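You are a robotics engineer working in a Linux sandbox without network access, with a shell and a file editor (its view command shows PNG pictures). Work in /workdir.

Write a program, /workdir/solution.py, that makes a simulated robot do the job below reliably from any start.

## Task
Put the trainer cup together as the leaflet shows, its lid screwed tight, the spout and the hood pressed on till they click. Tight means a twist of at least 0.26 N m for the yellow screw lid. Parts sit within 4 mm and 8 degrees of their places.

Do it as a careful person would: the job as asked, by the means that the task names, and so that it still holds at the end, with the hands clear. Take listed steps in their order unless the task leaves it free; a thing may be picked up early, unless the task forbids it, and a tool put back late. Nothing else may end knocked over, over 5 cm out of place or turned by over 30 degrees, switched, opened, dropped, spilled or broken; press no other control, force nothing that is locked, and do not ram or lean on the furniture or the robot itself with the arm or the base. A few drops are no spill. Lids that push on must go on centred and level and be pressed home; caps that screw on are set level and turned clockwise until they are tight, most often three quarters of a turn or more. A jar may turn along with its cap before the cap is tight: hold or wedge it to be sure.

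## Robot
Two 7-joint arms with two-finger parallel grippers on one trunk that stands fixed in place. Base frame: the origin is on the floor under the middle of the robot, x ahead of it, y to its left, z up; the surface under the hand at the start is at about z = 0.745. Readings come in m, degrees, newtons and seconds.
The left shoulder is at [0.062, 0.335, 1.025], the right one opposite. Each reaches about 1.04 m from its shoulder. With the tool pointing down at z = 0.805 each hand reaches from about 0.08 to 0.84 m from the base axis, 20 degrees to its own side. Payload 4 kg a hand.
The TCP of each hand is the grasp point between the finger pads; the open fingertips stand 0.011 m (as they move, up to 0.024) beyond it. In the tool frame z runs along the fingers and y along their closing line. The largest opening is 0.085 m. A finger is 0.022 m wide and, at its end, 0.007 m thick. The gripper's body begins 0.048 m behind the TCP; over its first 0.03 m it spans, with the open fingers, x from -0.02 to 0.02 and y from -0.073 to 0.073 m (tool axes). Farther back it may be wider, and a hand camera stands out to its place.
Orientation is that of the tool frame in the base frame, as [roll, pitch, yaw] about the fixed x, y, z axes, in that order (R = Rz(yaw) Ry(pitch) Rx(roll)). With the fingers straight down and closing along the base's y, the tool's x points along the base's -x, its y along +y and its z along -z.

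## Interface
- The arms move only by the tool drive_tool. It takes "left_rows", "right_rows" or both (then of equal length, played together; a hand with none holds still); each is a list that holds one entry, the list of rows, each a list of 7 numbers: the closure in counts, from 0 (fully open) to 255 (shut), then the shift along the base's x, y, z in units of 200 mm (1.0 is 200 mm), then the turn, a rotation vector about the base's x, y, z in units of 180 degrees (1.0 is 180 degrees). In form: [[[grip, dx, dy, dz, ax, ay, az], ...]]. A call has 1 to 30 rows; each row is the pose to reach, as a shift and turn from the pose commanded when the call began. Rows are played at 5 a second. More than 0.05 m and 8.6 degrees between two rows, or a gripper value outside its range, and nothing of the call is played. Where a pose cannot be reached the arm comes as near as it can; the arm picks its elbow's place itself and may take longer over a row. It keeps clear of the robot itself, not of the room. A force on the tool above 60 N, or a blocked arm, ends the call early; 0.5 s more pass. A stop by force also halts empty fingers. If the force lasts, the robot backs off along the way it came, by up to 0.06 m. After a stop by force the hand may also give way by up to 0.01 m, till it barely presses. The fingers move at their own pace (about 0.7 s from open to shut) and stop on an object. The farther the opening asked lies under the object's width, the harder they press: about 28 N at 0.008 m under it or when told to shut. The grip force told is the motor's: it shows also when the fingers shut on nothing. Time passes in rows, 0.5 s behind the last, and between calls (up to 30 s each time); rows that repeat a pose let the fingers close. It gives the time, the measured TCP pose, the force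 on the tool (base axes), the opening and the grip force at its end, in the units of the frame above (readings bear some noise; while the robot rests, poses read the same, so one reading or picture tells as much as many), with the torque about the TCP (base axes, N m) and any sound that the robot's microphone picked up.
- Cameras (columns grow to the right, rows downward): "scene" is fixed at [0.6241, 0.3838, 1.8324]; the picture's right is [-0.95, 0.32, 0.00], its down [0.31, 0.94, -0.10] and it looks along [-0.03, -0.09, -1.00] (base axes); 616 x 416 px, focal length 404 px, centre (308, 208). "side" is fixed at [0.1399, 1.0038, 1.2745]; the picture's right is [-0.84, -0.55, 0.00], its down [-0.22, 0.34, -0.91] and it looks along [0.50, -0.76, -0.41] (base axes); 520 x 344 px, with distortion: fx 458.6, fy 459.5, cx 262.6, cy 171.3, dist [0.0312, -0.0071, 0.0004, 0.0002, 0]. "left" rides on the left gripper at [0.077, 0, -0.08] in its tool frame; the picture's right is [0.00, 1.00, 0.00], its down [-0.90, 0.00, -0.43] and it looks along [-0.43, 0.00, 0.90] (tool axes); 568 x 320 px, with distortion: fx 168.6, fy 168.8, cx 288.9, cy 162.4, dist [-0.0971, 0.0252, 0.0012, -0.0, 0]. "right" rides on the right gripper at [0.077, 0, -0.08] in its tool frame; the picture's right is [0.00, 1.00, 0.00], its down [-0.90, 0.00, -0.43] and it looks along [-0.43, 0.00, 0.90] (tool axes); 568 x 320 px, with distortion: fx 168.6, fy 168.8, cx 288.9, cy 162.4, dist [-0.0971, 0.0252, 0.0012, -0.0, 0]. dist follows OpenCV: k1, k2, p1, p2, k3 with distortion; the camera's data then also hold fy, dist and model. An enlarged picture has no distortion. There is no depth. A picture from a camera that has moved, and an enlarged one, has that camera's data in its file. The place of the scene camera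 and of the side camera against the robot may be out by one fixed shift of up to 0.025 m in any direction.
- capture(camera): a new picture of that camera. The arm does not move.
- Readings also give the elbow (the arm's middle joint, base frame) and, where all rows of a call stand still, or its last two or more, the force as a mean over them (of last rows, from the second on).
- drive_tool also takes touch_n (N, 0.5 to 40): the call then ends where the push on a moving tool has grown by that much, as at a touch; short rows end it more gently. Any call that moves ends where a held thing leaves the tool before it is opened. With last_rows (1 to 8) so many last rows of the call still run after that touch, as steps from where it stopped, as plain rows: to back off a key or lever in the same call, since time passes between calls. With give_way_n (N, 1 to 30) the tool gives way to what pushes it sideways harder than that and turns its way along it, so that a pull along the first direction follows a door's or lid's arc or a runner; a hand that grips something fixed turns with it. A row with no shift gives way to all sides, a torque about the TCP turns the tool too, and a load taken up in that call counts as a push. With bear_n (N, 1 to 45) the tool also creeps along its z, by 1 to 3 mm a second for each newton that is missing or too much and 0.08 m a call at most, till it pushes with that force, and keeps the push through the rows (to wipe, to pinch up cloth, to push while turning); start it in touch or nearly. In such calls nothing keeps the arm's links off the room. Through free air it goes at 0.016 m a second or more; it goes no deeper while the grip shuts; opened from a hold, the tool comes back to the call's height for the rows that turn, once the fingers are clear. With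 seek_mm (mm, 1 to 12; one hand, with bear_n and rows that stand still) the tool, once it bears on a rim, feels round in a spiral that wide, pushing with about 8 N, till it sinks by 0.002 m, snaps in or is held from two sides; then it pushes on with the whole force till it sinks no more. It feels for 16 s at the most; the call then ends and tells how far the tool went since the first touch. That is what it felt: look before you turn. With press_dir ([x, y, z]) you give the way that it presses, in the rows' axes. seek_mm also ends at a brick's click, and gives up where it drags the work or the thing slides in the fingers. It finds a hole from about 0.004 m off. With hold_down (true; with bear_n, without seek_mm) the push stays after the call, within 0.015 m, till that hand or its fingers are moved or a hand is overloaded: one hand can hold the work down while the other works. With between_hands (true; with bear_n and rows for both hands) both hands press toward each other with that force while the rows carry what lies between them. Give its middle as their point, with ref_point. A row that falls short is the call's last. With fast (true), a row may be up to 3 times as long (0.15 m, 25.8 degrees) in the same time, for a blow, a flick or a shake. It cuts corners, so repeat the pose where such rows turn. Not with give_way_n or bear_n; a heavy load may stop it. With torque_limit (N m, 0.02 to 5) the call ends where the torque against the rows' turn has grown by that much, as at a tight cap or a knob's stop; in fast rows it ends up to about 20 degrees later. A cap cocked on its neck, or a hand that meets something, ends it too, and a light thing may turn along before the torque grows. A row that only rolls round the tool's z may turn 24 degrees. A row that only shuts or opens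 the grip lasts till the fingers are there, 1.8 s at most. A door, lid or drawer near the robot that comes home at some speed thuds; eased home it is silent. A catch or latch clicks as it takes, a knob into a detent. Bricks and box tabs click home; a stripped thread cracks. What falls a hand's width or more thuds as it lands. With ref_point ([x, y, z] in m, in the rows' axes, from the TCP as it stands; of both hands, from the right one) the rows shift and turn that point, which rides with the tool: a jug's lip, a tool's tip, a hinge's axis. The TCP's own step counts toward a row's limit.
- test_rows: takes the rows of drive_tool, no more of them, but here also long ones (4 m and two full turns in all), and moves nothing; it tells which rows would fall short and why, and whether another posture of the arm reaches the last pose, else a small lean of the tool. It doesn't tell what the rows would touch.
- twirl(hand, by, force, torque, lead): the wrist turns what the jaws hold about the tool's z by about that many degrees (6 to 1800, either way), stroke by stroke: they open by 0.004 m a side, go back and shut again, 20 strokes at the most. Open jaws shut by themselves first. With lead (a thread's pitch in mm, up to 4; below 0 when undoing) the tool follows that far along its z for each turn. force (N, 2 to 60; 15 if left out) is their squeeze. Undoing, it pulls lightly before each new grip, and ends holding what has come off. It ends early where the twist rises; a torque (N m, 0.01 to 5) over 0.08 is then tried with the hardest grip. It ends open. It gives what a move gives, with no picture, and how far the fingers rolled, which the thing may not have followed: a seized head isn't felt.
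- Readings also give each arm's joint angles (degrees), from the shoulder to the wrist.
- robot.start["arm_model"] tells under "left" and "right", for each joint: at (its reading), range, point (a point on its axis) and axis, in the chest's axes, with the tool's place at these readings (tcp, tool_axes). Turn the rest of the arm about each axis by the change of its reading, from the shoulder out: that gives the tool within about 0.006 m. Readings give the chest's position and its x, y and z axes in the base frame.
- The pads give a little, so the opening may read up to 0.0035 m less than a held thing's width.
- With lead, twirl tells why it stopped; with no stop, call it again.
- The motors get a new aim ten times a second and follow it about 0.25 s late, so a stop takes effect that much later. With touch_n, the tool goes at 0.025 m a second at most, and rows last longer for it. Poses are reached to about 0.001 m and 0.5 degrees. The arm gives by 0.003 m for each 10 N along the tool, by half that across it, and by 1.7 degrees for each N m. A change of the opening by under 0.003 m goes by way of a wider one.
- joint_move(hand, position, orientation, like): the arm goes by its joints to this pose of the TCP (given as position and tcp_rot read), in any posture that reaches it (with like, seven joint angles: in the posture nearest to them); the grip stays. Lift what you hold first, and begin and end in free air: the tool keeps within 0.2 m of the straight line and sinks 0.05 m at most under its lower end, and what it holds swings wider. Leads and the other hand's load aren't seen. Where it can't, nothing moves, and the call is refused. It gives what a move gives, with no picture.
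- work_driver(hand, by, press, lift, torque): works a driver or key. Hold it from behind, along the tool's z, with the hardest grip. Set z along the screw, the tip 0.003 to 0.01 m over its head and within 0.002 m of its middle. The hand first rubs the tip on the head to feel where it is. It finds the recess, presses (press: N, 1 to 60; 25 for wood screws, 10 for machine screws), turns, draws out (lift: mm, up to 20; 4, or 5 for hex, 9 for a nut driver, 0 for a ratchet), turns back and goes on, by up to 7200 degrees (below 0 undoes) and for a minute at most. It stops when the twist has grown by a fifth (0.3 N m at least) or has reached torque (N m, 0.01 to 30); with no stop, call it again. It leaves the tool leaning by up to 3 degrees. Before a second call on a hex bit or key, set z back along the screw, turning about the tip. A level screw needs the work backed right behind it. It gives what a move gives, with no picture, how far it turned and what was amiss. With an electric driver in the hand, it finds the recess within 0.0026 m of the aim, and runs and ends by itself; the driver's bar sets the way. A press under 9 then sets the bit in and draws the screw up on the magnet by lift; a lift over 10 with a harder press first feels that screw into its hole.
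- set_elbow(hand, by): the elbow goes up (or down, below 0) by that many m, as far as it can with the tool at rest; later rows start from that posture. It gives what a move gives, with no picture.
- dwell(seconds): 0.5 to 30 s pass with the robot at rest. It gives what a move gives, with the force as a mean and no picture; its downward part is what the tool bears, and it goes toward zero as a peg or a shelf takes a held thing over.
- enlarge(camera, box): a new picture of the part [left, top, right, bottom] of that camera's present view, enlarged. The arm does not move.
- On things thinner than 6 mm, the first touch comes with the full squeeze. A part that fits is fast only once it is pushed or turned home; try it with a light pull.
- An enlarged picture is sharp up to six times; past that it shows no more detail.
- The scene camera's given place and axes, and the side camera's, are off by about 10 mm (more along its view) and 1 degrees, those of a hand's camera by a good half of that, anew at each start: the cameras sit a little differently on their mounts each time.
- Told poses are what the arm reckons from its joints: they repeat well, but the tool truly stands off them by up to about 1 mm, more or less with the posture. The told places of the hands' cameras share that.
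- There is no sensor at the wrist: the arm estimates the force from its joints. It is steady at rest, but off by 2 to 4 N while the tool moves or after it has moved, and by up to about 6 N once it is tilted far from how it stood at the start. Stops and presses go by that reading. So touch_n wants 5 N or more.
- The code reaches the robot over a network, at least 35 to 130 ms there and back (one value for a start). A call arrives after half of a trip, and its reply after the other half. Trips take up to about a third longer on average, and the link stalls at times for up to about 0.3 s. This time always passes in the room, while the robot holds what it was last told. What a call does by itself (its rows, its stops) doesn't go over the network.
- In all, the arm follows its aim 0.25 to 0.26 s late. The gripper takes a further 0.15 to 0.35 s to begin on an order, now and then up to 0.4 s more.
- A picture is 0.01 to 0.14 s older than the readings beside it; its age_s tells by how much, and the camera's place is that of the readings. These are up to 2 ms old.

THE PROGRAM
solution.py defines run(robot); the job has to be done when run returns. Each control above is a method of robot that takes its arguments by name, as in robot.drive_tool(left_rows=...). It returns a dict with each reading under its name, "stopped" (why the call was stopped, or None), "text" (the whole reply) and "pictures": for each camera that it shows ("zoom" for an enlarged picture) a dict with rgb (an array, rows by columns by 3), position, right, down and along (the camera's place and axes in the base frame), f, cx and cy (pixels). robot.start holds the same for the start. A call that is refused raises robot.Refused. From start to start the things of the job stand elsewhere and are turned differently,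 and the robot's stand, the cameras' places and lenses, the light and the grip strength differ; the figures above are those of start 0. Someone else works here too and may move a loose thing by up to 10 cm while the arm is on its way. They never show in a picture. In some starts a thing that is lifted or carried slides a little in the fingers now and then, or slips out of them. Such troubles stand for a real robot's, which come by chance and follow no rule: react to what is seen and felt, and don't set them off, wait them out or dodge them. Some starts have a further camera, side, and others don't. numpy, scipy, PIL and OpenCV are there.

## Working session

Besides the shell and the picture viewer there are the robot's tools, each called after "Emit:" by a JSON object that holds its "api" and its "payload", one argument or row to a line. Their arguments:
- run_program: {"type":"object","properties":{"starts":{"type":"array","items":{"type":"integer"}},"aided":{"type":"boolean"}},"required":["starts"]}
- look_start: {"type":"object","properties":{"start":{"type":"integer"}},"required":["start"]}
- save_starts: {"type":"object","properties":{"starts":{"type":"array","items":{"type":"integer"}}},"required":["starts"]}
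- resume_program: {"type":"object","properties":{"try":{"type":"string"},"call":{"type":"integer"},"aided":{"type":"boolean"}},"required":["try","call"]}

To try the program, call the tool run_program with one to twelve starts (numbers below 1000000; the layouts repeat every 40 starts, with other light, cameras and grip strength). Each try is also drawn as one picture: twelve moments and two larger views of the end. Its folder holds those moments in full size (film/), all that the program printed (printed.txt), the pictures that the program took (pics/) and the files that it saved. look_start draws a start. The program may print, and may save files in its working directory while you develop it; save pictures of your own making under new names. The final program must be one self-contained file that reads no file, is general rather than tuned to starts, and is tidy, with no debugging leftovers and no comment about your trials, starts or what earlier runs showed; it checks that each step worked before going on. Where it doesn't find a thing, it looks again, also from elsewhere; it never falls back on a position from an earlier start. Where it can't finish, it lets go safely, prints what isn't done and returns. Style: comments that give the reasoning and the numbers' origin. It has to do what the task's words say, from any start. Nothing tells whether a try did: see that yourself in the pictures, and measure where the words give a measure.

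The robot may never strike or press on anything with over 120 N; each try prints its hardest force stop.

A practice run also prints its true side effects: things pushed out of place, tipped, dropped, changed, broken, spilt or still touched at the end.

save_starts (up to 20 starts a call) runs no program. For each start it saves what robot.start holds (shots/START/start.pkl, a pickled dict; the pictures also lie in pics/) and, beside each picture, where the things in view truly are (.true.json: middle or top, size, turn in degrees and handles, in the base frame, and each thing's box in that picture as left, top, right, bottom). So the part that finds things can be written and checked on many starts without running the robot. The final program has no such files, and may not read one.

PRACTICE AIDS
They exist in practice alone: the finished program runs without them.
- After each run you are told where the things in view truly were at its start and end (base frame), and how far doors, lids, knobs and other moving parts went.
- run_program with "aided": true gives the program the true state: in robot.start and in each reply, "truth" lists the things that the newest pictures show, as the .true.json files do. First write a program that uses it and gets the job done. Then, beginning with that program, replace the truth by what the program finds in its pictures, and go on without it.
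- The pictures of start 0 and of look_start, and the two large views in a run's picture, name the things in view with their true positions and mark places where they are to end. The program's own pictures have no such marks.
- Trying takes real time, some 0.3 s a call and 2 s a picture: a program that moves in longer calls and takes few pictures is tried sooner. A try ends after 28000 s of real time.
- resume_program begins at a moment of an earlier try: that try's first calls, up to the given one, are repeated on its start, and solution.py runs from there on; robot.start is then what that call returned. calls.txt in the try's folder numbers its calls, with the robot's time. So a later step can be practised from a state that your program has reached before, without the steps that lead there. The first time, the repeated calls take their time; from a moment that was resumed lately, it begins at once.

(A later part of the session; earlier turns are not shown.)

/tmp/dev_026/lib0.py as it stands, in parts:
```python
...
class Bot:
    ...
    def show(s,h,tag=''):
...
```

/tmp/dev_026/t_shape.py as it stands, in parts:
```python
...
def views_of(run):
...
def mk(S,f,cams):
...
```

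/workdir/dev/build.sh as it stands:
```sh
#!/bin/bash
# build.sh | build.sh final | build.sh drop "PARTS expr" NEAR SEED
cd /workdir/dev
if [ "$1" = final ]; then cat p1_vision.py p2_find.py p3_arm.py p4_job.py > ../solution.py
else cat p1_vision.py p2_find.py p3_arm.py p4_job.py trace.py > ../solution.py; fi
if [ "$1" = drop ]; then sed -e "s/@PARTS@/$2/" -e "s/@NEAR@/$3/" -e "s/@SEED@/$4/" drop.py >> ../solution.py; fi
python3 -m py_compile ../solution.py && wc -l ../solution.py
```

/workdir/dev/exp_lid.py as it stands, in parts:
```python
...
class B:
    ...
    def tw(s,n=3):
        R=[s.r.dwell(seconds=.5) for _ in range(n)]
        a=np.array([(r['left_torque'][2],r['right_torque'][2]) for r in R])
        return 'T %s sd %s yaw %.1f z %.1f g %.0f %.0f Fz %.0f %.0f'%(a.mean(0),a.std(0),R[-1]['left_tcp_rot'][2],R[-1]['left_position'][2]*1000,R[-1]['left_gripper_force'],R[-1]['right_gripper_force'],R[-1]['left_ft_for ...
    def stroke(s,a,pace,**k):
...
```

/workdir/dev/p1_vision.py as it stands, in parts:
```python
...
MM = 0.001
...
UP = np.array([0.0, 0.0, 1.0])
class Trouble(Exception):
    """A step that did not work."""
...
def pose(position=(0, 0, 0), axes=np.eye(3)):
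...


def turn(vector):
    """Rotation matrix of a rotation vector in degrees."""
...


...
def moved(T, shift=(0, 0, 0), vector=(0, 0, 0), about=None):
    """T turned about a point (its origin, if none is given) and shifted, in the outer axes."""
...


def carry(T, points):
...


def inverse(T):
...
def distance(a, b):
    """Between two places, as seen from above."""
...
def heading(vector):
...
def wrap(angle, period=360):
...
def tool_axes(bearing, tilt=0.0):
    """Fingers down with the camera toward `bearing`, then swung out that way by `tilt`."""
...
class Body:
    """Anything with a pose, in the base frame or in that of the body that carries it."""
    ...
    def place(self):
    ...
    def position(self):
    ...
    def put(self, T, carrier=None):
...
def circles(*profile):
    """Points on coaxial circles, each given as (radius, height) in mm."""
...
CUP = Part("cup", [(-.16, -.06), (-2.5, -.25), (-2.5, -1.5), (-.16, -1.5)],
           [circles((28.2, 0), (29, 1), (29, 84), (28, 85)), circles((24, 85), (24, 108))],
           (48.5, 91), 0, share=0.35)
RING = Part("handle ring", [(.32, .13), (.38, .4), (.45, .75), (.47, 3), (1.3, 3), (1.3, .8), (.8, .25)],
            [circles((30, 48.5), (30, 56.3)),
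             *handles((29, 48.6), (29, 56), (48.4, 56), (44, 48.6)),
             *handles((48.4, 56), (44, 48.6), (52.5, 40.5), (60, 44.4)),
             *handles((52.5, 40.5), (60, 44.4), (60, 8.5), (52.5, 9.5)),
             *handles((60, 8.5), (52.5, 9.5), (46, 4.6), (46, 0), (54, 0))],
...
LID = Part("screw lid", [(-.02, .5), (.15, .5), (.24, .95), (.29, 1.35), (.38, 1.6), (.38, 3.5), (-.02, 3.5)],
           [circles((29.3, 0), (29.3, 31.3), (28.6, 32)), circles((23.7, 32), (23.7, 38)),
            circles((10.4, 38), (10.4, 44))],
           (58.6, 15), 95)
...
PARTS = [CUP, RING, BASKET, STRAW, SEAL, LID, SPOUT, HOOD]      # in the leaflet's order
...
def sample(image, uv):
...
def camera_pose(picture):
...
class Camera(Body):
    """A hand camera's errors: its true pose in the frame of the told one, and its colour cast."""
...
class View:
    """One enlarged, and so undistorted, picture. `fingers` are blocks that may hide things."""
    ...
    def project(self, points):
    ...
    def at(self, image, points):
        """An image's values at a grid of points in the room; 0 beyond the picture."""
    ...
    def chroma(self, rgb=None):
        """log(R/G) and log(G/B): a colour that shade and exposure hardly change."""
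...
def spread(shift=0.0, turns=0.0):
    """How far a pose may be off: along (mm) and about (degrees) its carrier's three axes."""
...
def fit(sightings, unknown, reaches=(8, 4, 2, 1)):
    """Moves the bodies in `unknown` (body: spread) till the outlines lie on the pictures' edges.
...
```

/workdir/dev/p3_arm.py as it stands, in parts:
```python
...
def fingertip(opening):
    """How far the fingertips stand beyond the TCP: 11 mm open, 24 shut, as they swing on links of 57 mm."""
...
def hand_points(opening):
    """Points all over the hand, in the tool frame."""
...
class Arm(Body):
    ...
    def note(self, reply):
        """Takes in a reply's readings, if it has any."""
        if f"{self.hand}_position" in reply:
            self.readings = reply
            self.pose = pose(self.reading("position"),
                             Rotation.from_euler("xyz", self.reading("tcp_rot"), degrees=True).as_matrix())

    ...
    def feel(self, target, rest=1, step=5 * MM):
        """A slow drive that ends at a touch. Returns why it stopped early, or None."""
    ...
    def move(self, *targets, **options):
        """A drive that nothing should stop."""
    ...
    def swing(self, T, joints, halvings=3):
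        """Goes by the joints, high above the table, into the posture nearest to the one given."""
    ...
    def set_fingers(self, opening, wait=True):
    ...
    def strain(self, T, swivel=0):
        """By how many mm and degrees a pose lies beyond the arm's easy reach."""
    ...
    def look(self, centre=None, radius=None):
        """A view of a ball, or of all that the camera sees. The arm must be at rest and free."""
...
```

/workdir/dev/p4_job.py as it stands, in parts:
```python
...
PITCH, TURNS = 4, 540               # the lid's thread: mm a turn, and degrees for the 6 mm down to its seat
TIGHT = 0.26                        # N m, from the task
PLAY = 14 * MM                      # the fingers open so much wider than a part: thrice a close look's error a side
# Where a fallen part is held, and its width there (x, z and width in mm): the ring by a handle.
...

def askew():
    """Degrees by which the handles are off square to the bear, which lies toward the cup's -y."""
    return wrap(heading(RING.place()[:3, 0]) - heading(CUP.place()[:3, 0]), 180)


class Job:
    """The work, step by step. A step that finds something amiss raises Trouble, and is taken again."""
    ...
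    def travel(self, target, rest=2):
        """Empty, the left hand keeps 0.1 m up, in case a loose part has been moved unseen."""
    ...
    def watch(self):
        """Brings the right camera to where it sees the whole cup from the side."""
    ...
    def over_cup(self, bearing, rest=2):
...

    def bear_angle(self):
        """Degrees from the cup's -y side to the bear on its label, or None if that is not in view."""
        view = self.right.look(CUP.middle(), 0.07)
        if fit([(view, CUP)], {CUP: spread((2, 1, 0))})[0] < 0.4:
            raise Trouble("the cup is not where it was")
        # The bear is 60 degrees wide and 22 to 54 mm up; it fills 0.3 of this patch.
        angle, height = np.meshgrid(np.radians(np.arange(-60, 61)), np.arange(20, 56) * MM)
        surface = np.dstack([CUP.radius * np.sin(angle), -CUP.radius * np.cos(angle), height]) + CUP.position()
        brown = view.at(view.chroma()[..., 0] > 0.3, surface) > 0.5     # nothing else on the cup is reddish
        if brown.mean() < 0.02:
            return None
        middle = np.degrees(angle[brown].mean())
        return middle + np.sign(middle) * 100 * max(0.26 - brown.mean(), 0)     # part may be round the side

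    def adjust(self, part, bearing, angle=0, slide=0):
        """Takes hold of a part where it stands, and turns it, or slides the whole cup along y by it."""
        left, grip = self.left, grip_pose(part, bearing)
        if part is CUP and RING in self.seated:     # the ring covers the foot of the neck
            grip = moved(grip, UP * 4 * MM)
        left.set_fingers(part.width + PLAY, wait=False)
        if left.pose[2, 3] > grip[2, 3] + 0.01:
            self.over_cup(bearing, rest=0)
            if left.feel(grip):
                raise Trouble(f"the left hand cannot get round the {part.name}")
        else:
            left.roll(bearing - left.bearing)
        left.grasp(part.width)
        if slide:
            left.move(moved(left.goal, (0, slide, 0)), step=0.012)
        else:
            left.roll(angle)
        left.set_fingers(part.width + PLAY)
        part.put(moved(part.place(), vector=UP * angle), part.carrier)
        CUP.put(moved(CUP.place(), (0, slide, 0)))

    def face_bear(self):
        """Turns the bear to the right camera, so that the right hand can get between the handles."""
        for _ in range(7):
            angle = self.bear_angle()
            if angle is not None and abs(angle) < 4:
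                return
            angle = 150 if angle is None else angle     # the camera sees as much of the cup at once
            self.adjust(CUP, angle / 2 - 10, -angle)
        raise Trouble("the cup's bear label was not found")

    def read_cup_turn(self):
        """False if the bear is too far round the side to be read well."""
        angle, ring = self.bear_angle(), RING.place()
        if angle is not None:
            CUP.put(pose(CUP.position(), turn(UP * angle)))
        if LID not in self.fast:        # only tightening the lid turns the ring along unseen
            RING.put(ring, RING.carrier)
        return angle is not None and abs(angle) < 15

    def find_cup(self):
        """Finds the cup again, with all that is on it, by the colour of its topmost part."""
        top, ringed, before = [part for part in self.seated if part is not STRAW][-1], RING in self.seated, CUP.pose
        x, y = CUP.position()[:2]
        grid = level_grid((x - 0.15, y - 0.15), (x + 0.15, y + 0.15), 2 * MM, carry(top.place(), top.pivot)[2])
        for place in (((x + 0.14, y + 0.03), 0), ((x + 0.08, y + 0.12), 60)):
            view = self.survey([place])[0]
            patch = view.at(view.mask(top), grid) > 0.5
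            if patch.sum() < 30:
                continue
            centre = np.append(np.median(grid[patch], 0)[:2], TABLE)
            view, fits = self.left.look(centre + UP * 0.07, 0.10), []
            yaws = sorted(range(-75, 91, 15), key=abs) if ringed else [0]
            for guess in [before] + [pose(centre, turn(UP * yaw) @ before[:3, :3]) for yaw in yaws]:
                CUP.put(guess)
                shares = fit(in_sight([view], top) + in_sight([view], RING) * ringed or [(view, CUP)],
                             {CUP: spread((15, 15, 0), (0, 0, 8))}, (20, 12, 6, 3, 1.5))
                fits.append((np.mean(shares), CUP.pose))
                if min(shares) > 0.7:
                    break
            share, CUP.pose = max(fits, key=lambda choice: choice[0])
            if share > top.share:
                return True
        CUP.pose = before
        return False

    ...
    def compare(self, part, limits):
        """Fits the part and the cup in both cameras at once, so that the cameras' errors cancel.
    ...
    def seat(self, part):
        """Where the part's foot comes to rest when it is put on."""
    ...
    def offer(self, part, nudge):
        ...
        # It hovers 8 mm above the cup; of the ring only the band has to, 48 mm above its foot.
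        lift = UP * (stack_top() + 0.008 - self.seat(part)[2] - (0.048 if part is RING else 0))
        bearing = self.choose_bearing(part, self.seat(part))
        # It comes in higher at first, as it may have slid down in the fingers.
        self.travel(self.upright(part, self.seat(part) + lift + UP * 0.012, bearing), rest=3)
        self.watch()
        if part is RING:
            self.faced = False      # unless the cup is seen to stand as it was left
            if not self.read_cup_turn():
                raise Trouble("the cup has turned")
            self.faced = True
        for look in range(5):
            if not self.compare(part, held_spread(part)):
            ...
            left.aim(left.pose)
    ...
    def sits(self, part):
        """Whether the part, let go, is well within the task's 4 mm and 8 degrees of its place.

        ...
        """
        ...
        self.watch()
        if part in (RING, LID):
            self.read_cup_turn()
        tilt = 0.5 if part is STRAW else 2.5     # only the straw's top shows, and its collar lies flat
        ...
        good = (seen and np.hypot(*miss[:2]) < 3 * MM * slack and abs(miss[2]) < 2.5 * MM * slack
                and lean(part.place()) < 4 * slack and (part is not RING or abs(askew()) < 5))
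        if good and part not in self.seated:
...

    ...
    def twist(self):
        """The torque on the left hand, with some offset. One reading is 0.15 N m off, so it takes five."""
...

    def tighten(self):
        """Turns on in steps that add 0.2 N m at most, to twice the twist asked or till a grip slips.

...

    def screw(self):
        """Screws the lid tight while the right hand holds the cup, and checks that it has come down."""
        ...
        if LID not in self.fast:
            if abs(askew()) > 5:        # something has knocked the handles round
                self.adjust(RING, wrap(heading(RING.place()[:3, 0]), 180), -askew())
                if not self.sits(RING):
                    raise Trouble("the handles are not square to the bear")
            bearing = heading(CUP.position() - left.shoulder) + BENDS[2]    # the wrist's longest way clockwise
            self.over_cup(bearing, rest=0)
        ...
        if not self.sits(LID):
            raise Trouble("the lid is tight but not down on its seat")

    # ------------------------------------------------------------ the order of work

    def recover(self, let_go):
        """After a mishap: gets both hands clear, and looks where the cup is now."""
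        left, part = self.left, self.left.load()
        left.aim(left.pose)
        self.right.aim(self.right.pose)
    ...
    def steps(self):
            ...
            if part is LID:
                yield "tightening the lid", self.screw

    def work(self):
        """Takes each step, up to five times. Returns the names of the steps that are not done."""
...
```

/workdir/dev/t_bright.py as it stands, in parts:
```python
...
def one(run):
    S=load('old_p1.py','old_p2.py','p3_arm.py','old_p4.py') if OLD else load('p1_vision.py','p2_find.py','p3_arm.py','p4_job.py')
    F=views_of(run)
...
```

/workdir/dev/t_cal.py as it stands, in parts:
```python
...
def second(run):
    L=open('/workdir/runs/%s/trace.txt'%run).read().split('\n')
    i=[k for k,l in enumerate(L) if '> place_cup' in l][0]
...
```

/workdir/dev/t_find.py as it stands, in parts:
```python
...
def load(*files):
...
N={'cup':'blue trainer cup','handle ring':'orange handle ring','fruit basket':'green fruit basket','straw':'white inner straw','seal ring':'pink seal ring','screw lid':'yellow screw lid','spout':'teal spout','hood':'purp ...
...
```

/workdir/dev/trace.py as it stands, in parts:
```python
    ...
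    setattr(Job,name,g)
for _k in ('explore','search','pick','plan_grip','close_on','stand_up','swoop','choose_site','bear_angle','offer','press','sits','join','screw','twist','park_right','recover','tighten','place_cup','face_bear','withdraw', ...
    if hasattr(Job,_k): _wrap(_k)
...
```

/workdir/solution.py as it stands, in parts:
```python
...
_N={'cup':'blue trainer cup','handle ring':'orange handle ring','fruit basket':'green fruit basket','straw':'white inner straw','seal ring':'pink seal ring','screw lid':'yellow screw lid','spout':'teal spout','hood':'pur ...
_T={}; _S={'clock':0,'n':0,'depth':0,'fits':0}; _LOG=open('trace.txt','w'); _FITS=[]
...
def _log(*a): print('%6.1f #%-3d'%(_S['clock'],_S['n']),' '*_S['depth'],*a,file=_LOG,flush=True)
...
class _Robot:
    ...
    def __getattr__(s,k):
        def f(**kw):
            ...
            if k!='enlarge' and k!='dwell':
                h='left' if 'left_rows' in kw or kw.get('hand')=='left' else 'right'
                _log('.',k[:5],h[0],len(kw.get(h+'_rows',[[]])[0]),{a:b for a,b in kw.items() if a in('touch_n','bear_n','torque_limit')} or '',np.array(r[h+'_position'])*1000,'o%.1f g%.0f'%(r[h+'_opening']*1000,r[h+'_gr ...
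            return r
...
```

View /tmp/a.png

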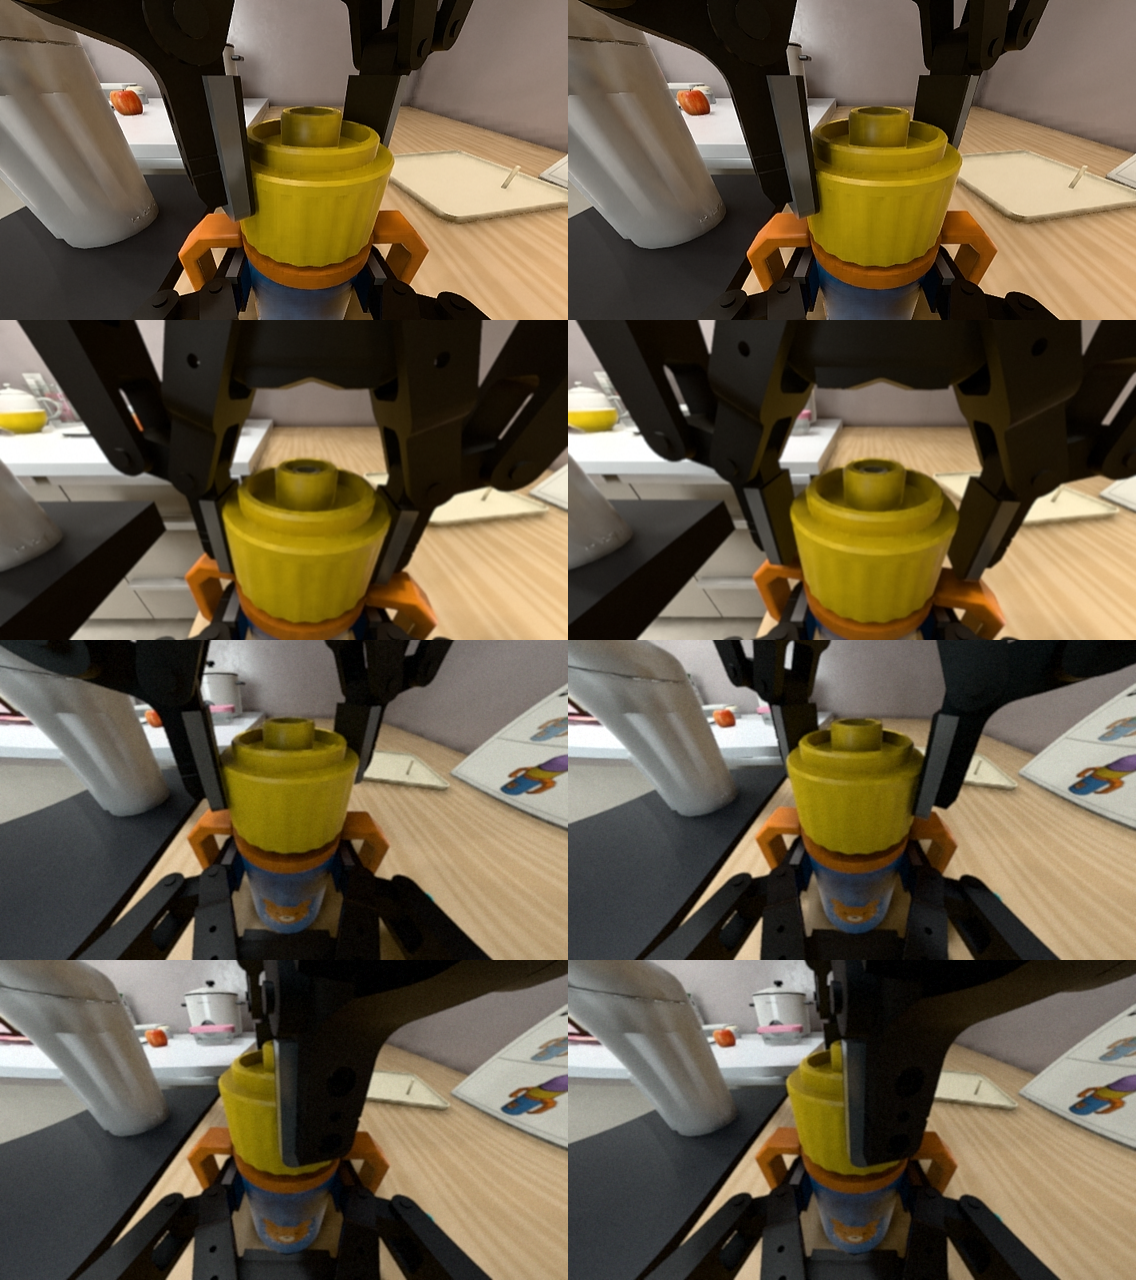

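```bash
cd /workdir && cat > dev/t_bear.py <<'E'
import re,glob,numpy as np
R=[]
for f in sorted(glob.glob('/workdir/runs/0[34][0-9]_*/trace.txt')):
    t=open(f).read()
    for m in re.finditer(r'> bear_angle\n.*FIT.*\n.*cup .*yaw -?[\d.]+/(-?[\d.]+).*\n.*< bear_angle np.float64\((-?[\d.]+)',t):
        R.append((float(m[1]),float(m[2])))
R=np.array(R); print(len(R))
for lo in range(-80,80,5):
    k=(R[:,0]>=lo)&(R[:,0]<lo+5)
    if k.any(): e=R[k,1]-R[k,0]; print(lo,k.sum(),'%.1f +- %.1f max %.1f'%(e.mean(),e.std(),abs(e).max()))
E
python3 dev/t_bear.py; cat dev/t_find.py | head -30; cat runs/011_start1/pics/163_right.json; python3 -c "
import pickle
L=pickle.load(open('runs/011_start1/log.pkl','rb')); print(type(L),len(L)); print([ (k if isinstance(k,str) else type(k)) for k in L][:20])"
```

```text
474
-75 4 -0.9 +- 0.5 max 1.4
-70 4 1.0 +- 0.7 max 1.7
-65 10 1.4 +- 0.7 max 2.5
-60 6 1.1 +- 0.9 max 2.1
-55 6 1.8 +- 0.6 max 2.8
-50 4 1.5 +- 0.7 max 2.8
-45 4 1.4 +- 0.4 max 1.9
-40 1 1.1 +- 0.0 max 1.1
-35 1 0.5 +- 0.0 max 0.5
-30 5 -0.4 +- 0.7 max 1.5
-25 4 -0.0 +- 0.1 max 0.1
-20 2 0.7 +- 0.8 max 1.5
-15 23 0.5 +- 0.6 max 1.5
-10 11 0.3 +- 0.5 max 1.6
-5 211 0.4 +- 1.3 max 11.5
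0 149 -0.0 +- 0.5 max 1.4
5 3 0.8 +- 0.4 max 1.2
10 1 -0.1 +- 0.0 max 0.1
15 10 1.1 +- 0.5 max 1.8
20 1 1.3 +- 0.0 max 1.3
25 2 1.0 +- 0.6 max 1.7
35 1 -1.6 +- 0.0 max 1.6
40 2 -2.7 +- 0.7 max 3.4
50 1 -3.6 +- 0.0 max 3.6
55 2 -2.0 +- 0.7 max 2.7
60 1 -2.1 +- 0.0 max 2.1
70 2 -1.6 +- 0.5 max 2.0
75 3 0.8 +- 0.3 max 1.0
import sys,glob,pickle,time; sys.path.insert(0,'/workdir/dev')
import numpy as np
from tools import sheet
import types
def load(*files):
    S=types.ModuleType('S'); exec(''.join(open('/workdir/dev/'+f).read() for f in files),S.__dict__); return S
N={'cup':'blue trainer cup','handle ring':'orange handle ring','fruit basket':'green fruit basket','straw':'white inner straw','seal ring':'pink seal ring','screw lid':'yellow screw lid','spout':'teal spout','hood':'purple hood'}
np.set_printoptions(precision=2,suppress=True,linewidth=200)
if __name__=='__main__':
  for f in sorted(glob.glob('/workdir/runs/008_start*/log.pkl')):
    S=load('p1_vision.py','p2_find.py'); L=pickle.load(open(f,'rb')); t0=time.time()
    cam=S.Camera(); views=[S.View(e['zoom'],cam,[S.circles((5,0),(5,5))]) for e in L if e['tag'].startswith('survey')]; cam.balance(views)
    tr=L[0]['truth']
    ok=[p for p in S.PARTS if p is not S.STRAW and S.locate(p,views)]
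    for p in ok: p.pose[2,3]=S.TABLE+.002
    sights=[s for p in ok for s in S.in_sight(views,p)]
    sh=S.fit(sights,{cam:S.spread(5,.5),**{p:S.table_spread(p) for p in ok}})
    t1=time.time(); S.locate(S.STRAW,views)
    out=[]
    for p in S.PARTS:
        t=tr.get(N[p.name])
        if t is None: out.append('?'); continue
        out.append('%s'%((p.middle()-t['centre'])*1000).round().astype(int) if p.known else 'MISSING '+p.name)
    print(f[-15:-8],'%.1f %.1f'%(t1-t0,time.time()-t1),cam.pose[:3,3]*1000,S.turn_vector(cam.pose[:3,:3]),' '.join(out).replace('  ',' '),'minshare %.2f'%min(sh))
{"position": [0.3193, 0.1013, 0.8977], "right": [1.0, -0.0036, 0.0012], "down": [-0.0012, -0.5787, -0.8156], "along": [0.0036, 0.8156, -0.5787], "f": 168.6, "cx": 288.9, "cy": 162.4, "fy": 168.8, "dist": [-0.0971, 0.0252, 0.0012, -0.0, 0], "model": "radial", "age_s": 0.036}<class 'list'> 0
[]
```

```bash
cd /workdir && python3 - <<'E'
import re,glob,numpy as np
for f in sorted(glob.glob('/workdir/runs/0[34][0-9]_*/trace.txt')):
    t=open(f).read()
    for m in re.finditer(r'> bear_angle\n(.*FIT.*)\n.*cup .*yaw -?[\d.]+/(-?[\d.]+).*\n.*< bear_angle np.float64\((-?[\d.]+)',t):
        if abs(float(m[2]))<30 and abs(float(m[2])-float(m[3]))>2: print(f,m[1],m[2],m[3][:6])
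E
```

```text
/workdir/runs/040_start125/trace.txt  244.3 #130     FIT 19 cu0.72 -3.0 -14.42
/workdir/runs/040_start125/trace.txt  255.6 #141     FIT 22 cu0.71 -3.0 -14.53
```

```bash
cd /workdir && grep -n "#12[5-9]\|#13[0-3]" runs/040_start125/trace.txt | cut -c1-190
```

```text
237: 227.4 #125     . drive l 2  [320.1 221.4 811.9] o59.5 g32 F [-1.5 -0.3  0.2] q [ 16  23  -9 135  10  23 -10]   
238: 228.3 #126     . drive l 2  [319.9 221.  831.8] o59.5 g32 F [-1.9 -0.8 -0.4] q [ 15  20 -10 133   9  27  -9]   
239: 228.3 #126    < close_on True
240: 228.3 #126   > offer handle ring [0. 0. 0.]
241: 232.2 #127    . drive l 16  [216.  171.4 892.7] o59.5 g32 F [-0.8 -0.9 -1. ] q [ 25   4 -22 136   3  40 -33]   
242: 240.7 #128    . joint r 0  [ 399.8  -50.1 1000.4] o68.4 g0 F [ 6.2 -1.6  2.5] q [-18  40 -18 126  99 -70 -17] el [ 31. -42. 135.]  
243: 244.3 #129    . drive r 15  [247.5  88.8 827.2] o68.4 g0 F [ 6.  -3.8  1.4] q [ 11  80 -23 141  56 -76  46] el [ 47. -26. 110.]  
244: 244.3 #129    > bear_angle
245: 244.3 #130     FIT 19 cu0.72
246: 244.3 #130           cup [213.5 170.3 746.7] lean 0.0 err[-1.4 -1.6  1.7] tilt 0.0/0 yaw -0.0/-3.0 
247: 244.3 #130    < bear_angle np.float64(-14.423236514522822)
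248: 244.3 #132    FIT 20 ri0.97 ri0.86 cu0.89 0.1s
249: 244.3 #132          handle ring [214.5 171.5 827.8] lean 0.0 err[-0.5 -0.5  1.9] tilt 0.0/0 yaw 179.7/0.0 held [ 0.2 -0.1 14.9] [-0.1 -0.7]
250: 244.3 #132          cup [213.5 171.7 746.7] lean 0.0 err[-1.5 -0.3  1.7] tilt 0.0/0 yaw -14.4/-3.0 
251: 244.3 #132         cam [ 2.3  2.8 15.8] [ 4.4 -3.2  4.2]
252: 244.3 #132         cam [-3.1  8.2 -6. ] [-1.7 -1.7  2.6]
253: 246.1 #133    . drive l 4  [214.5 171.8 879.4] o59.5 g32 F [-0.5 -0.9 -0.8] q [ 25   7 -23 138   6  37 -22]   
```

View /workdir/runs/040_start125/fits/019.jpg

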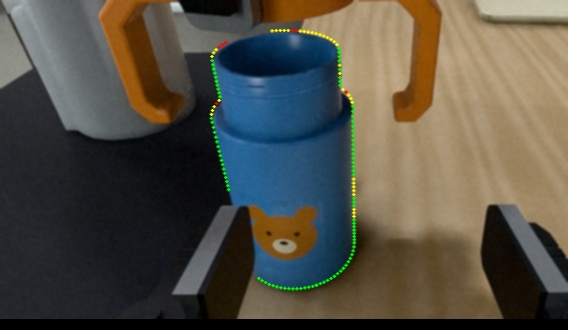

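```bash
cd /workdir && python3 - <<'E'
p='dev/p4_job.py'; s=open(p).read()
def rep(a,b):
    global s
    assert s.count(a)==1,(s.count(a),a)
    s=s.replace(a,b)

rep('''def askew():
''','''def bear_angle(view):
    """Degrees from the cup's -y side to the bear on its label, or None if that is not in view."""
    # The bear is 60 degrees wide and 22 to 54 mm up; it fills 0.3 of this patch.
    angle, height = np.meshgrid(np.radians(np.arange(-60, 61)), np.arange(20, 56) * MM)
    surface = np.dstack([CUP.radius * np.sin(angle), -CUP.radius * np.cos(angle), height]) + CUP.position()
    brown = view.at(view.chroma()[..., 0] > 0.3, surface) > 0.5     # nothing else on the cup is reddish
    if brown.mean() < 0.02:
        return None
    middle = np.degrees(angle[brown].mean())
    beyond = 100 * max(0.26 - brown.mean(), 0) * (abs(middle) > 25)     # part of it may be round the side
    return middle + np.sign(middle) * beyond


def askew():
''')
a=s.index('    def bear_angle(self):'); b=s.index('    def adjust(self')
s=s[:a]+'''    def side_view(self):
        view = self.right.look(CUP.middle(), 0.07)
        if fit([(view, CUP)], {CUP: spread((2, 1, 0))})[0] < 0.4:
            raise Trouble("the cup is not where it was")
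        return view

'''+s[b:]
rep('''        if part is CUP and RING in self.seated:     # the ring covers''','''        if part is CUP and RING in self.seated:     # the ring covers''')
rep('''            angle = self.bear_angle()
            if angle is not None and abs(angle) < 4:''','''            angle = bear_angle(self.side_view())
            if angle is not None and abs(angle) < 4:''')
a=s.index('    def read_cup_turn(self):'); b=s.index('    def find_cup(self):')
s=s[:a]+'''    def read_turns(self):
        """Reads how the cup is turned, and the ring on it. False if the bear or the handles do not show."""
        view, ring = self.side_view(), RING.place()
        angle, fits = bear_angle(view), []
        if angle is not None:
            CUP.put(pose(CUP.position(), turn(UP * angle)))
        RING.put(ring, RING.carrier)
        if RING not in self.seated:
            return angle is not None
        for yaw in sorted(range(-48, 49, 12), key=abs):
            RING.put(pose(self.seat(RING), turn(UP * (heading(ring[:3, 0]) + yaw))), CUP)
            fits.append((fit([(view, RING)], {RING: spread((1, 1, 0.5), (0.3, 0.3, 8))})[0], RING.pose))
            if fits[-1][0] > 0.75:
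                break
        share, RING.pose = max(fits, key=lambda choice: choice[0])
        if share < RING.share:
            RING.put(ring, CUP)
        return angle is not None and share >= RING.share

    def swing_handles(self, angle):
        """Turns the ring by one handle, with the fingers as a loose fork, far enough out to clear the lid."""
        left, bearing = self.left, wrap(heading(RING.place()[:3, 0]), 180)
        tips = RING.position() + turn(UP * bearing) @ np.multiply((53, 0, 40), MM)
        fork = pose(tips + UP * fingertip(HANDLE), tool_axes(bearing))
        left.set_fingers(HANDLE + PLAY, wait=False)
        self.travel(moved(fork, UP * 0.05))
        if not left.feel(fork):
            left.set_fingers(HANDLE + 2 * MM)
            angle += np.copysign(1, angle)      # for the fork's own play
            arc = [moved(fork, vector=UP * angle * share, about=RING.position()) for share in np.linspace(0.1, 1, 10)]
            left.move(*arc, rest=1)
            left.set_fingers(HANDLE + PLAY)
        left.move(moved(left.goal, UP * 0.05), step=0.02)
        self.over_cup(left.bearing)

    def square_handles(self):
        """The ring lies loose, so a knock or a slip of the cup may leave it askew. True once it is seen square."""
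        self.watch()
        for _ in range(4):
            if not self.read_turns():
                return False
            if abs(askew()) < SQUARE:
                return True
            self.swing_handles(-askew())
        return False

'''+s[b:]
rep('''            if not self.read_cup_turn():
                raise Trouble("the cup has turned")''','''            if not self.read_turns() or abs(heading(CUP.place()[:3, 0])) > 15:
                raise Trouble("the cup has turned")''')
rep('''        if part in (RING, LID):
            self.read_cup_turn()''','''        if part in (RING, LID):
            self.read_turns()''')
rep('''(part is not RING or abs(askew()) < 5))''','''(part is not RING or abs(askew()) < SQUARE))''')
rep('''PLAY = 14 * MM ''','''SQUARE = 5                          # of the task's 8 degrees for the handles; reading them may be 3 off
HANDLE = 16 * MM                    # the width of a handle
PLAY = 14 * MM ''')
a=s.index('    def tighten(self):'); b=s.index('    def screw(self):')
s=s[:a]+'''    def held_turn(self):
        """The bear's angle as the right camera sees it between its own fingers; NaN if it does not."""
        angle = bear_angle(self.right.look(CUP.position() + (0, -CUP.radius, 0.04), 0.04))
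        return np.nan if angle is None else angle

    def tighten(self):
        """Turns on in steps that add 0.2 N m at most, to twice the twist asked or till a grip slips.

        A weak grip lets the cup slip not far above TIGHT, so the hand also presses it on the table.
        After 16 degrees of slip the handles would meet the right hand's fingers and stay behind.
        """
        left = self.left
        left.set_fingers(0)
        slack, twists, start = [self.twist()], [0] * 8, self.held_turn()
        while left.bearing > -150:      # near the wrist's end
            left.move(moved(left.goal, vector=-5 * UP), bear_n=3.5)
            self.turned += 5
            if self.turned < TURNS:
                slack.append(self.twist())
                continue
            twists.append(self.twist() - np.mean(slack))
            slipped = start - self.held_turn() > 8 and max(twists) > TIGHT
            if slipped or np.mean(twists[-2:]) > 2 * TIGHT or np.mean(twists[-8:]) > 1.2 * TIGHT:
                return True
        return np.mean(twists[-8:]) > TIGHT - 0.05      # the offset is known no better

'''+s[b:]
rep('''            if abs(askew()) > 5:        # something has knocked the handles round
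                self.adjust(RING, wrap(heading(RING.place()[:3, 0]), 180), -askew())
                if not self.sits(RING):
                    raise Trouble("the handles are not square to the bear")
            bearing =''','''            self.square_handles()
            bearing =''')
rep('''            self.over_cup(bearing, rest=0)
            self.watch()
            self.read_cup_turn()
            if not self.compare(LID''','''            self.over_cup(bearing)
            if not self.compare(LID''')
rep('''            raise Trouble("the lid is tight but not down on its seat")
''','''            raise Trouble("the lid is tight but not down on its seat")
        if abs(askew()) > SQUARE:
            self.square_handles()

    def check_handles(self):
        if not self.square_handles():
            raise Trouble("they are not seen square to the bear")
''')
rep('''                yield "tightening the lid", self.screw
''','''                yield "tightening the lid", self.screw
        yield "checking the handles", self.check_handles
''')
open(p,'w').write(s)
E
sed -i "s/'choose_site','bear_angle',/'choose_site','read_turns','held_turn','swing_handles','square_handles',/" dev/trace.py
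cat > dev/t_hold.py <<'E'
"""offline: the bear as seen while the right hand holds the cup"""
import sys,json; sys.path.insert(0,'/workdir/dev')
from t_shape import *
S=load('p1_vision.py','p2_find.py','p3_arm.py','p4_job.py'); ims=[]
for f in sorted(glob.glob('/workdir/runs/011_start1/pics/*_right.png')):
    j=json.load(open(f[:-3]+'json')); im=cv2.imread(f)[...,::-1]
    K=np.array([[j['f'],0,j['cx']],[0,j['fy'],j['cy']],[0,0,1]]); K2=K.copy(); K2[1,1]=j['f']
    j['rgb']=cv2.undistort(im,K,np.array(j['dist']),None,K2)
    v=S.View(j,S.Camera(),[S.circles((5,0),(5,5))])
    T=S.camera_pose(j)@S.inverse(S.pose((.077,0,-.08),np.array([[0,1,0],[-.903,0,-.43],[-.43,0,.903]]).T))
    S.CUP.put(S.pose([*(T[:3,3]+T[:3,2]*.006)[:2],S.TABLE]))
    a,h=np.meshgrid(np.radians(np.arange(-60,61,.5)),np.arange(56,20,-.25)*1e-3)
    P=np.dstack([.029*np.sin(a),-.029*np.cos(a),h])+S.CUP.position()
    r=np.clip(S.sample(v.rgb,v.project(P))*1.5,0,255).astype('u1'); m=v.at(v.chroma()[...,0]>.3,P)>.5
    ims.append(np.vstack([r,np.uint8(np.dstack([m]*3))*255])); print(f[-13:],T[:3,3],S.bear_angle(v),m.mean())
cv2.imwrite('/tmp/a.png',np.vstack([np.hstack(ims[:4]),np.hstack(ims[-4:])])[...,::-1])
E
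python3 dev/t_hold.py
```

```text
140_right.png [0.32 0.17 0.81] -1.918892185954501 0.23137626262626262
146_right.png [0.32 0.17 0.81] -1.1969230769230772 0.2254074839302112
149_right.png [0.32 0.17 0.81] -2.1206225680933857 0.2361111111111111
153_right.png [0.32 0.17 0.81] -1.4057084607543322 0.227071854912764
156_right.png [0.32 0.17 0.81] -1.522343594836147 0.2313475665748393
159_right.png [0.32 0.17 0.81] -1.3310208126858278 0.23108930211202938
163_right.png [0.32 0.17 0.81] -1.5317919075144513 0.23866505968778695
166_right.png [0.32 0.17 0.81] -1.6874371859296482 0.22882231404958678
167_right.png [0.32 0.17 0.81] -1.343403826787513 0.22827708907254363
```

View /tmp/a.png

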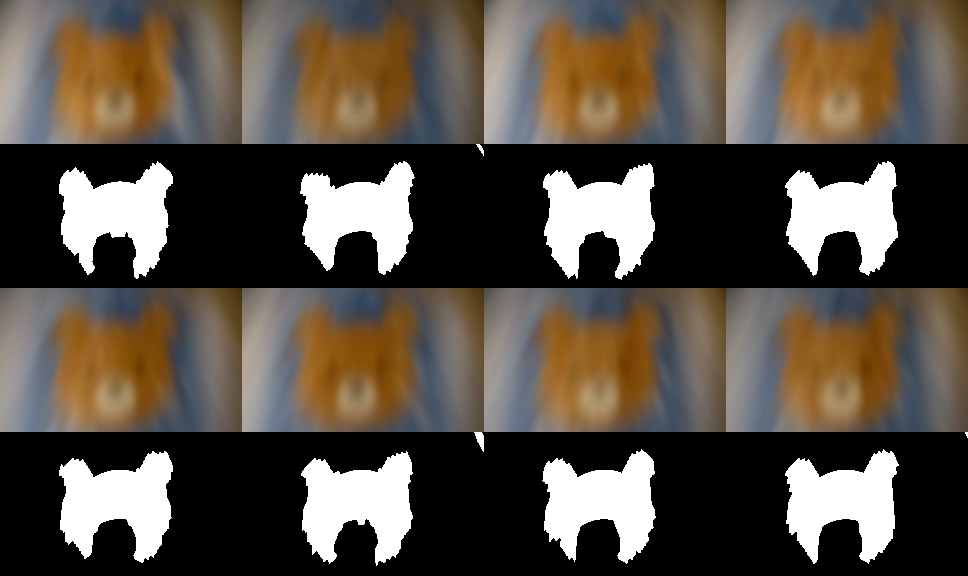

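```bash
cd /workdir && python3 - <<'E'
p='dev/p4_job.py'; s=open(p).read()
a='''    brown = view.at(view.chroma()[..., 0] > 0.3, surface) > 0.5     # nothing else on the cup is reddish
    if brown.mean() < 0.02:
'''
b='''    # Nothing else on the cup is reddish, but for scraps of mirrored wood; so it takes the largest patch.
    labels = cv2.connectedComponents(np.uint8(view.at(view.chroma()[..., 0] > 0.3, surface) > 0.5))[1]
    brown = labels == 1 + np.bincount(labels.ravel(), minlength=2)[1:].argmax()
    if brown.mean() < 0.02:
'''
assert a in s; open(p,'w').write(s.replace(a,b))
E
cat > dev/t_turns.py <<'E'
"""offline: read_turns on the saved side views, from wrong guesses of the ring's turn"""
import sys,re; sys.path.insert(0,'/workdir/dev')
from t_shape import *
from multiprocessing import Pool
def one(run):
    S=load('p1_vision.py','p2_find.py','p3_arm.py','p4_job.py'); out=[]
    try: F=views_of(run)
    except Exception: return out
    tr=open('/workdir/runs/%s/trace.txt'%run).read()
    ns={int(n) for n in re.findall(r'#(\d+) +< bear_angle',tr)}
    for f in F:
        t=f['truth']; c,r=t.get(N['cup']),t.get(N['handle ring'])
        if f['n'] not in ns or not c or c['n']!=f['n']: continue
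        on=r and r['n']==f['n'] and abs(r['centre'][2]-.809)<.0015 and S.distance(r['centre'],c['centre'])<.004
        for off in ([0,20,-30] if on else [0]):
            for p in S.PARTS: p.put(f['parts'][p.name]); p.known=True
            for p in S.PARTS[1:]:
                if S.distance(p.position(),S.CUP.position())<.01 and p.position()[2]<S.TABLE+p.seat+.008: p.put(p.place(),S.CUP)
            v=mk(S,f,{}); job=S.Job.__new__(S.Job); job.seated=[S.CUP]+[S.RING]*bool(on); job.turned=0
            job.right=S.Body(); job.right.look=lambda *a: v
            if on: S.RING.put(S.pose(S.RING.position(),S.turn(S.UP*(r['yaw']+off))),S.CUP)
            sh=[]; f0=S.fit
            def g(*a,**k): x=f0(*a,**k); sh.append(x[0]); return x
            S.fit=g
            try: ok=job.read_turns()
            except S.Trouble: ok=None
            S.fit=f0
            out.append((run,f['n'],bool(on),off,ok,c['yaw'],S.wrap(S.heading(S.CUP.place()[:3,0])-c['yaw']),S.wrap(S.heading(S.RING.place()[:3,0])-r['yaw'],180) if on else 0,max(sh[1:],default=1),S.LID.carrier is S.CUP))
    return out
if __name__=='__main__':
    R=[r.split('/')[-1] for r in sorted(glob.glob('/workdir/runs/04[4579]_*')+glob.glob('/workdir/runs/03[17]_*')+glob.glob('/workdir/runs/027_*'))]
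    with Pool(2) as P: res=sum(P.map(one,R),[])
    for off in (0,20,-30):
      for lid in (False,True):
        A=np.array([r[6:9] for r in res if r[2] and r[3]==off and r[9]==lid]); d=A[:,1]-A[:,0]
        print(off,'lid',lid,len(A),'cup %.1f+-%.1f ring %.1f+-%.1f askew err max %.1f share min %.2f mean %.2f'%(A[:,0].mean(),A[:,0].std(),A[:,1].mean(),A[:,1].std(),abs(d).max(),A[:,2].min(),A[:,2].mean()))
    for r in res:
        if r[2] and (abs(r[7]-r[6])>3 or r[8]<.6 or not r[4]) or not r[2] and (r[4] and abs(r[6])>4 or not r[4] and abs(r[5])<70): print(r)
E
time OMP_NUM_THREADS=1 python3 dev/t_turns.py
```

```text
0 lid False 52 cup 0.3+-0.6 ring -0.2+-0.5 askew err max 1.7 share min 0.89 mean 0.96
0 lid True 153 cup 0.4+-0.6 ring -0.1+-0.5 askew err max 1.7 share min 0.82 mean 0.95
20 lid False 52 cup 0.3+-0.6 ring -0.2+-0.5 askew err max 1.6 share min 0.89 mean 0.96
20 lid True 153 cup 0.4+-0.6 ring -0.0+-0.5 askew err max 1.7 share min 0.80 mean 0.95
-30 lid False 52 cup 0.3+-0.6 ring -0.2+-0.5 askew err max 1.8 share min 0.88 mean 0.96
-30 lid True 153 cup 0.3+-0.6 ring -0.1+-0.5 askew err max 1.8 share min 0.80 mean 0.95
real	1m18.957s
user	2m20.997s
sys	0m7.262s
```

```bash
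cd /workdir && sed -i 's/reading them may be 3 off/reading them is good to 2/' dev/p4_job.py && cat > dev/t_mock.py <<'E'
import sys; sys.path.insert(0,'/workdir/dev')
from t_shape import *
from scipy.spatial.transform import Rotation as Ro
S=load('p1_vision.py','p2_find.py','p3_arm.py','p4_job.py')
F=views_of('049_start176'); f=[f for f in F if f['n']==283][0]
class R:
    Refused=KeyError
    def __init__(s):
        s.start=pickle.load(open(sorted(glob.glob('/workdir/shots/*/start.pkl'))[0],'rb')); s.r={k:v for k,v in s.start.items() if k.startswith(('left_','right_'))}; s.path=[]
    def T(s,h): return S.pose(s.r[h+'_position'],Ro.from_euler('xyz',s.r[h+'_tcp_rot'],degrees=True).as_matrix())
    def set(s,h,T): s.r[h+'_position']=T[:3,3].tolist(); s.r[h+'_tcp_rot']=Ro.from_matrix(T[:3,:3]).as_euler('xyz',degrees=True).tolist()
    def rep(s): return dict(s.r,text='',stopped=None)
    def drive_tool(s,**k):
        h='left' if 'left_rows' in k else 'right'; T0=s.T(h); last=np.zeros(6)
        for r in k[h+'_rows'][0]:
            d=np.array(r[1:])-last; last=np.array(r[1:]); assert np.linalg.norm(d[:3])*.2<=.05 and np.linalg.norm(d[3:])*180<=8.7,d
            T=S.moved(T0,np.array(r[1:4])*.2,np.array(r[4:])*180); s.set(h,T); s.r[h+'_opening']=S.OPEN*(1-r[0]/255)
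            if h=='left': s.path.append((T,s.r['left_opening']))
        return s.rep()
    def joint_move(s,hand,position,orientation,like): s.r[hand+'_position']=position; s.r[hand+'_tcp_rot']=orientation; return s.rep()
    def dwell(s,seconds): return s.rep()
    def enlarge(s,camera,box): return dict(s.rep(),pictures={'zoom':f['zoom']})
r=R(); job=S.Job(r); job.right.camera.pose=f['mount']; job.right.camera.cast=f['cast']
for p in S.PARTS: p.put(f['parts'][p.name]); p.known=True
for p in S.PARTS[1:]:
    p.put(p.place() if p not in (S.SPOUT,S.HOOD) else S.pose([*S.CUP.position()[:2],S.TABLE+p.seat]),S.CUP); job.seated.append(p)
job.left.swing(*S.READY); job.over_cup(-10); job.check_handles(); print('askew',S.askew(),S.heading(S.CUP.place()[:3,0]),job.held_turn())
for a in (25,-25,60):
    r.path=[]; job.swing_handles(a); g={}
    for T,o in r.path:
        for p in (S.LID,S.HOOD,S.CUP):
            P=S.carry(S.inverse(p.place()),S.carry(T,S.hand_points(o)))
            g[p.name]=min(g.get(p.name,9),min((P@fc[:,:3].T+fc[:,3]).max(1).min() for fc in p.faces))
    print(a,len(r.path),{k:round(v*1000,1) for k,v in g.items()},'lowest',min(T[2,3] for T,o in r.path),'reach',max(job.left.strain(T) for T,o in r.path))
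job.turned=525; print(job.tighten(),job.turned)
E
python3 dev/t_mock.py
cat > dev/force_ring.py <<'E'

# ---- DEV: forced ring offsets
_held=Job.held_turn
def _h(s):
    r=_held(s); c,l,g=(_T.get(_N[k],{}) for k in ('cup','screw lid','handle ring'))
    _log('HELD turned',s.turned,'bear %.1f'%r,'cup',c.get('yaw'),'lid',l.get('yaw'),'ring',g.get('yaw'),'fresh',[t.get('n')==_S['n'] for t in (c,l,g)]); return r
Job.held_turn=_h
def _mode(s): return int(round(abs(s.left.robot.start['left_position'][0]*1e4)))%4
def _knock(s,a):
    _log('KNOCK',a); before=RING.pose; s.swing_handles(a); RING.pose=before
_screw=Job.screw
def _s(s):
    if _mode(s)<2 and not hasattr(s,'_k1'): s._k1=1; _knock(s,22 if _mode(s) else -22)
    return _screw(s)
Job.screw=_s
_check=Job.check_handles
def _c(s):
    if _mode(s) in (1,2) and not hasattr(s,'_k2'): s._k2=1; _knock(s,-30 if _mode(s)==1 else 15)
    return _check(s)
Job.check_handles=_c
_tight=Job.tighten
def _t(s):
    r=_tight(s); _log('NATURAL END',s.turned,r)
    if _mode(s)>=2:
        for _ in range(6): s.left.move(moved(s.left.goal,vector=-5*UP),bear_n=3.5)
        s.held_turn()
    return r
Job.tighten=_t
E
dev/build.sh; cat dev/force_ring.py >> solution.py; python3 -m py_compile solution.py
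```

```text
askew 0.06859479890997022 -9.853523357086303 -9.853523357086303
25 44 {'screw lid': np.float64(7.4), 'hood': np.float64(5.2), 'cup': np.float64(12.4)} lowest 0.8463739004721565 reach 0.0
-25 46 {'screw lid': np.float64(7.2), 'hood': np.float64(5.3), 'cup': np.float64(12.5)} lowest 0.8463739004721565 reach 0.0
60 46 {'screw lid': np.float64(7.3), 'hood': np.float64(5.0), 'cup': np.float64(12.2)} lowest 0.8463739004721565 reach 0.0
False 730
1934 ../solution.py
```

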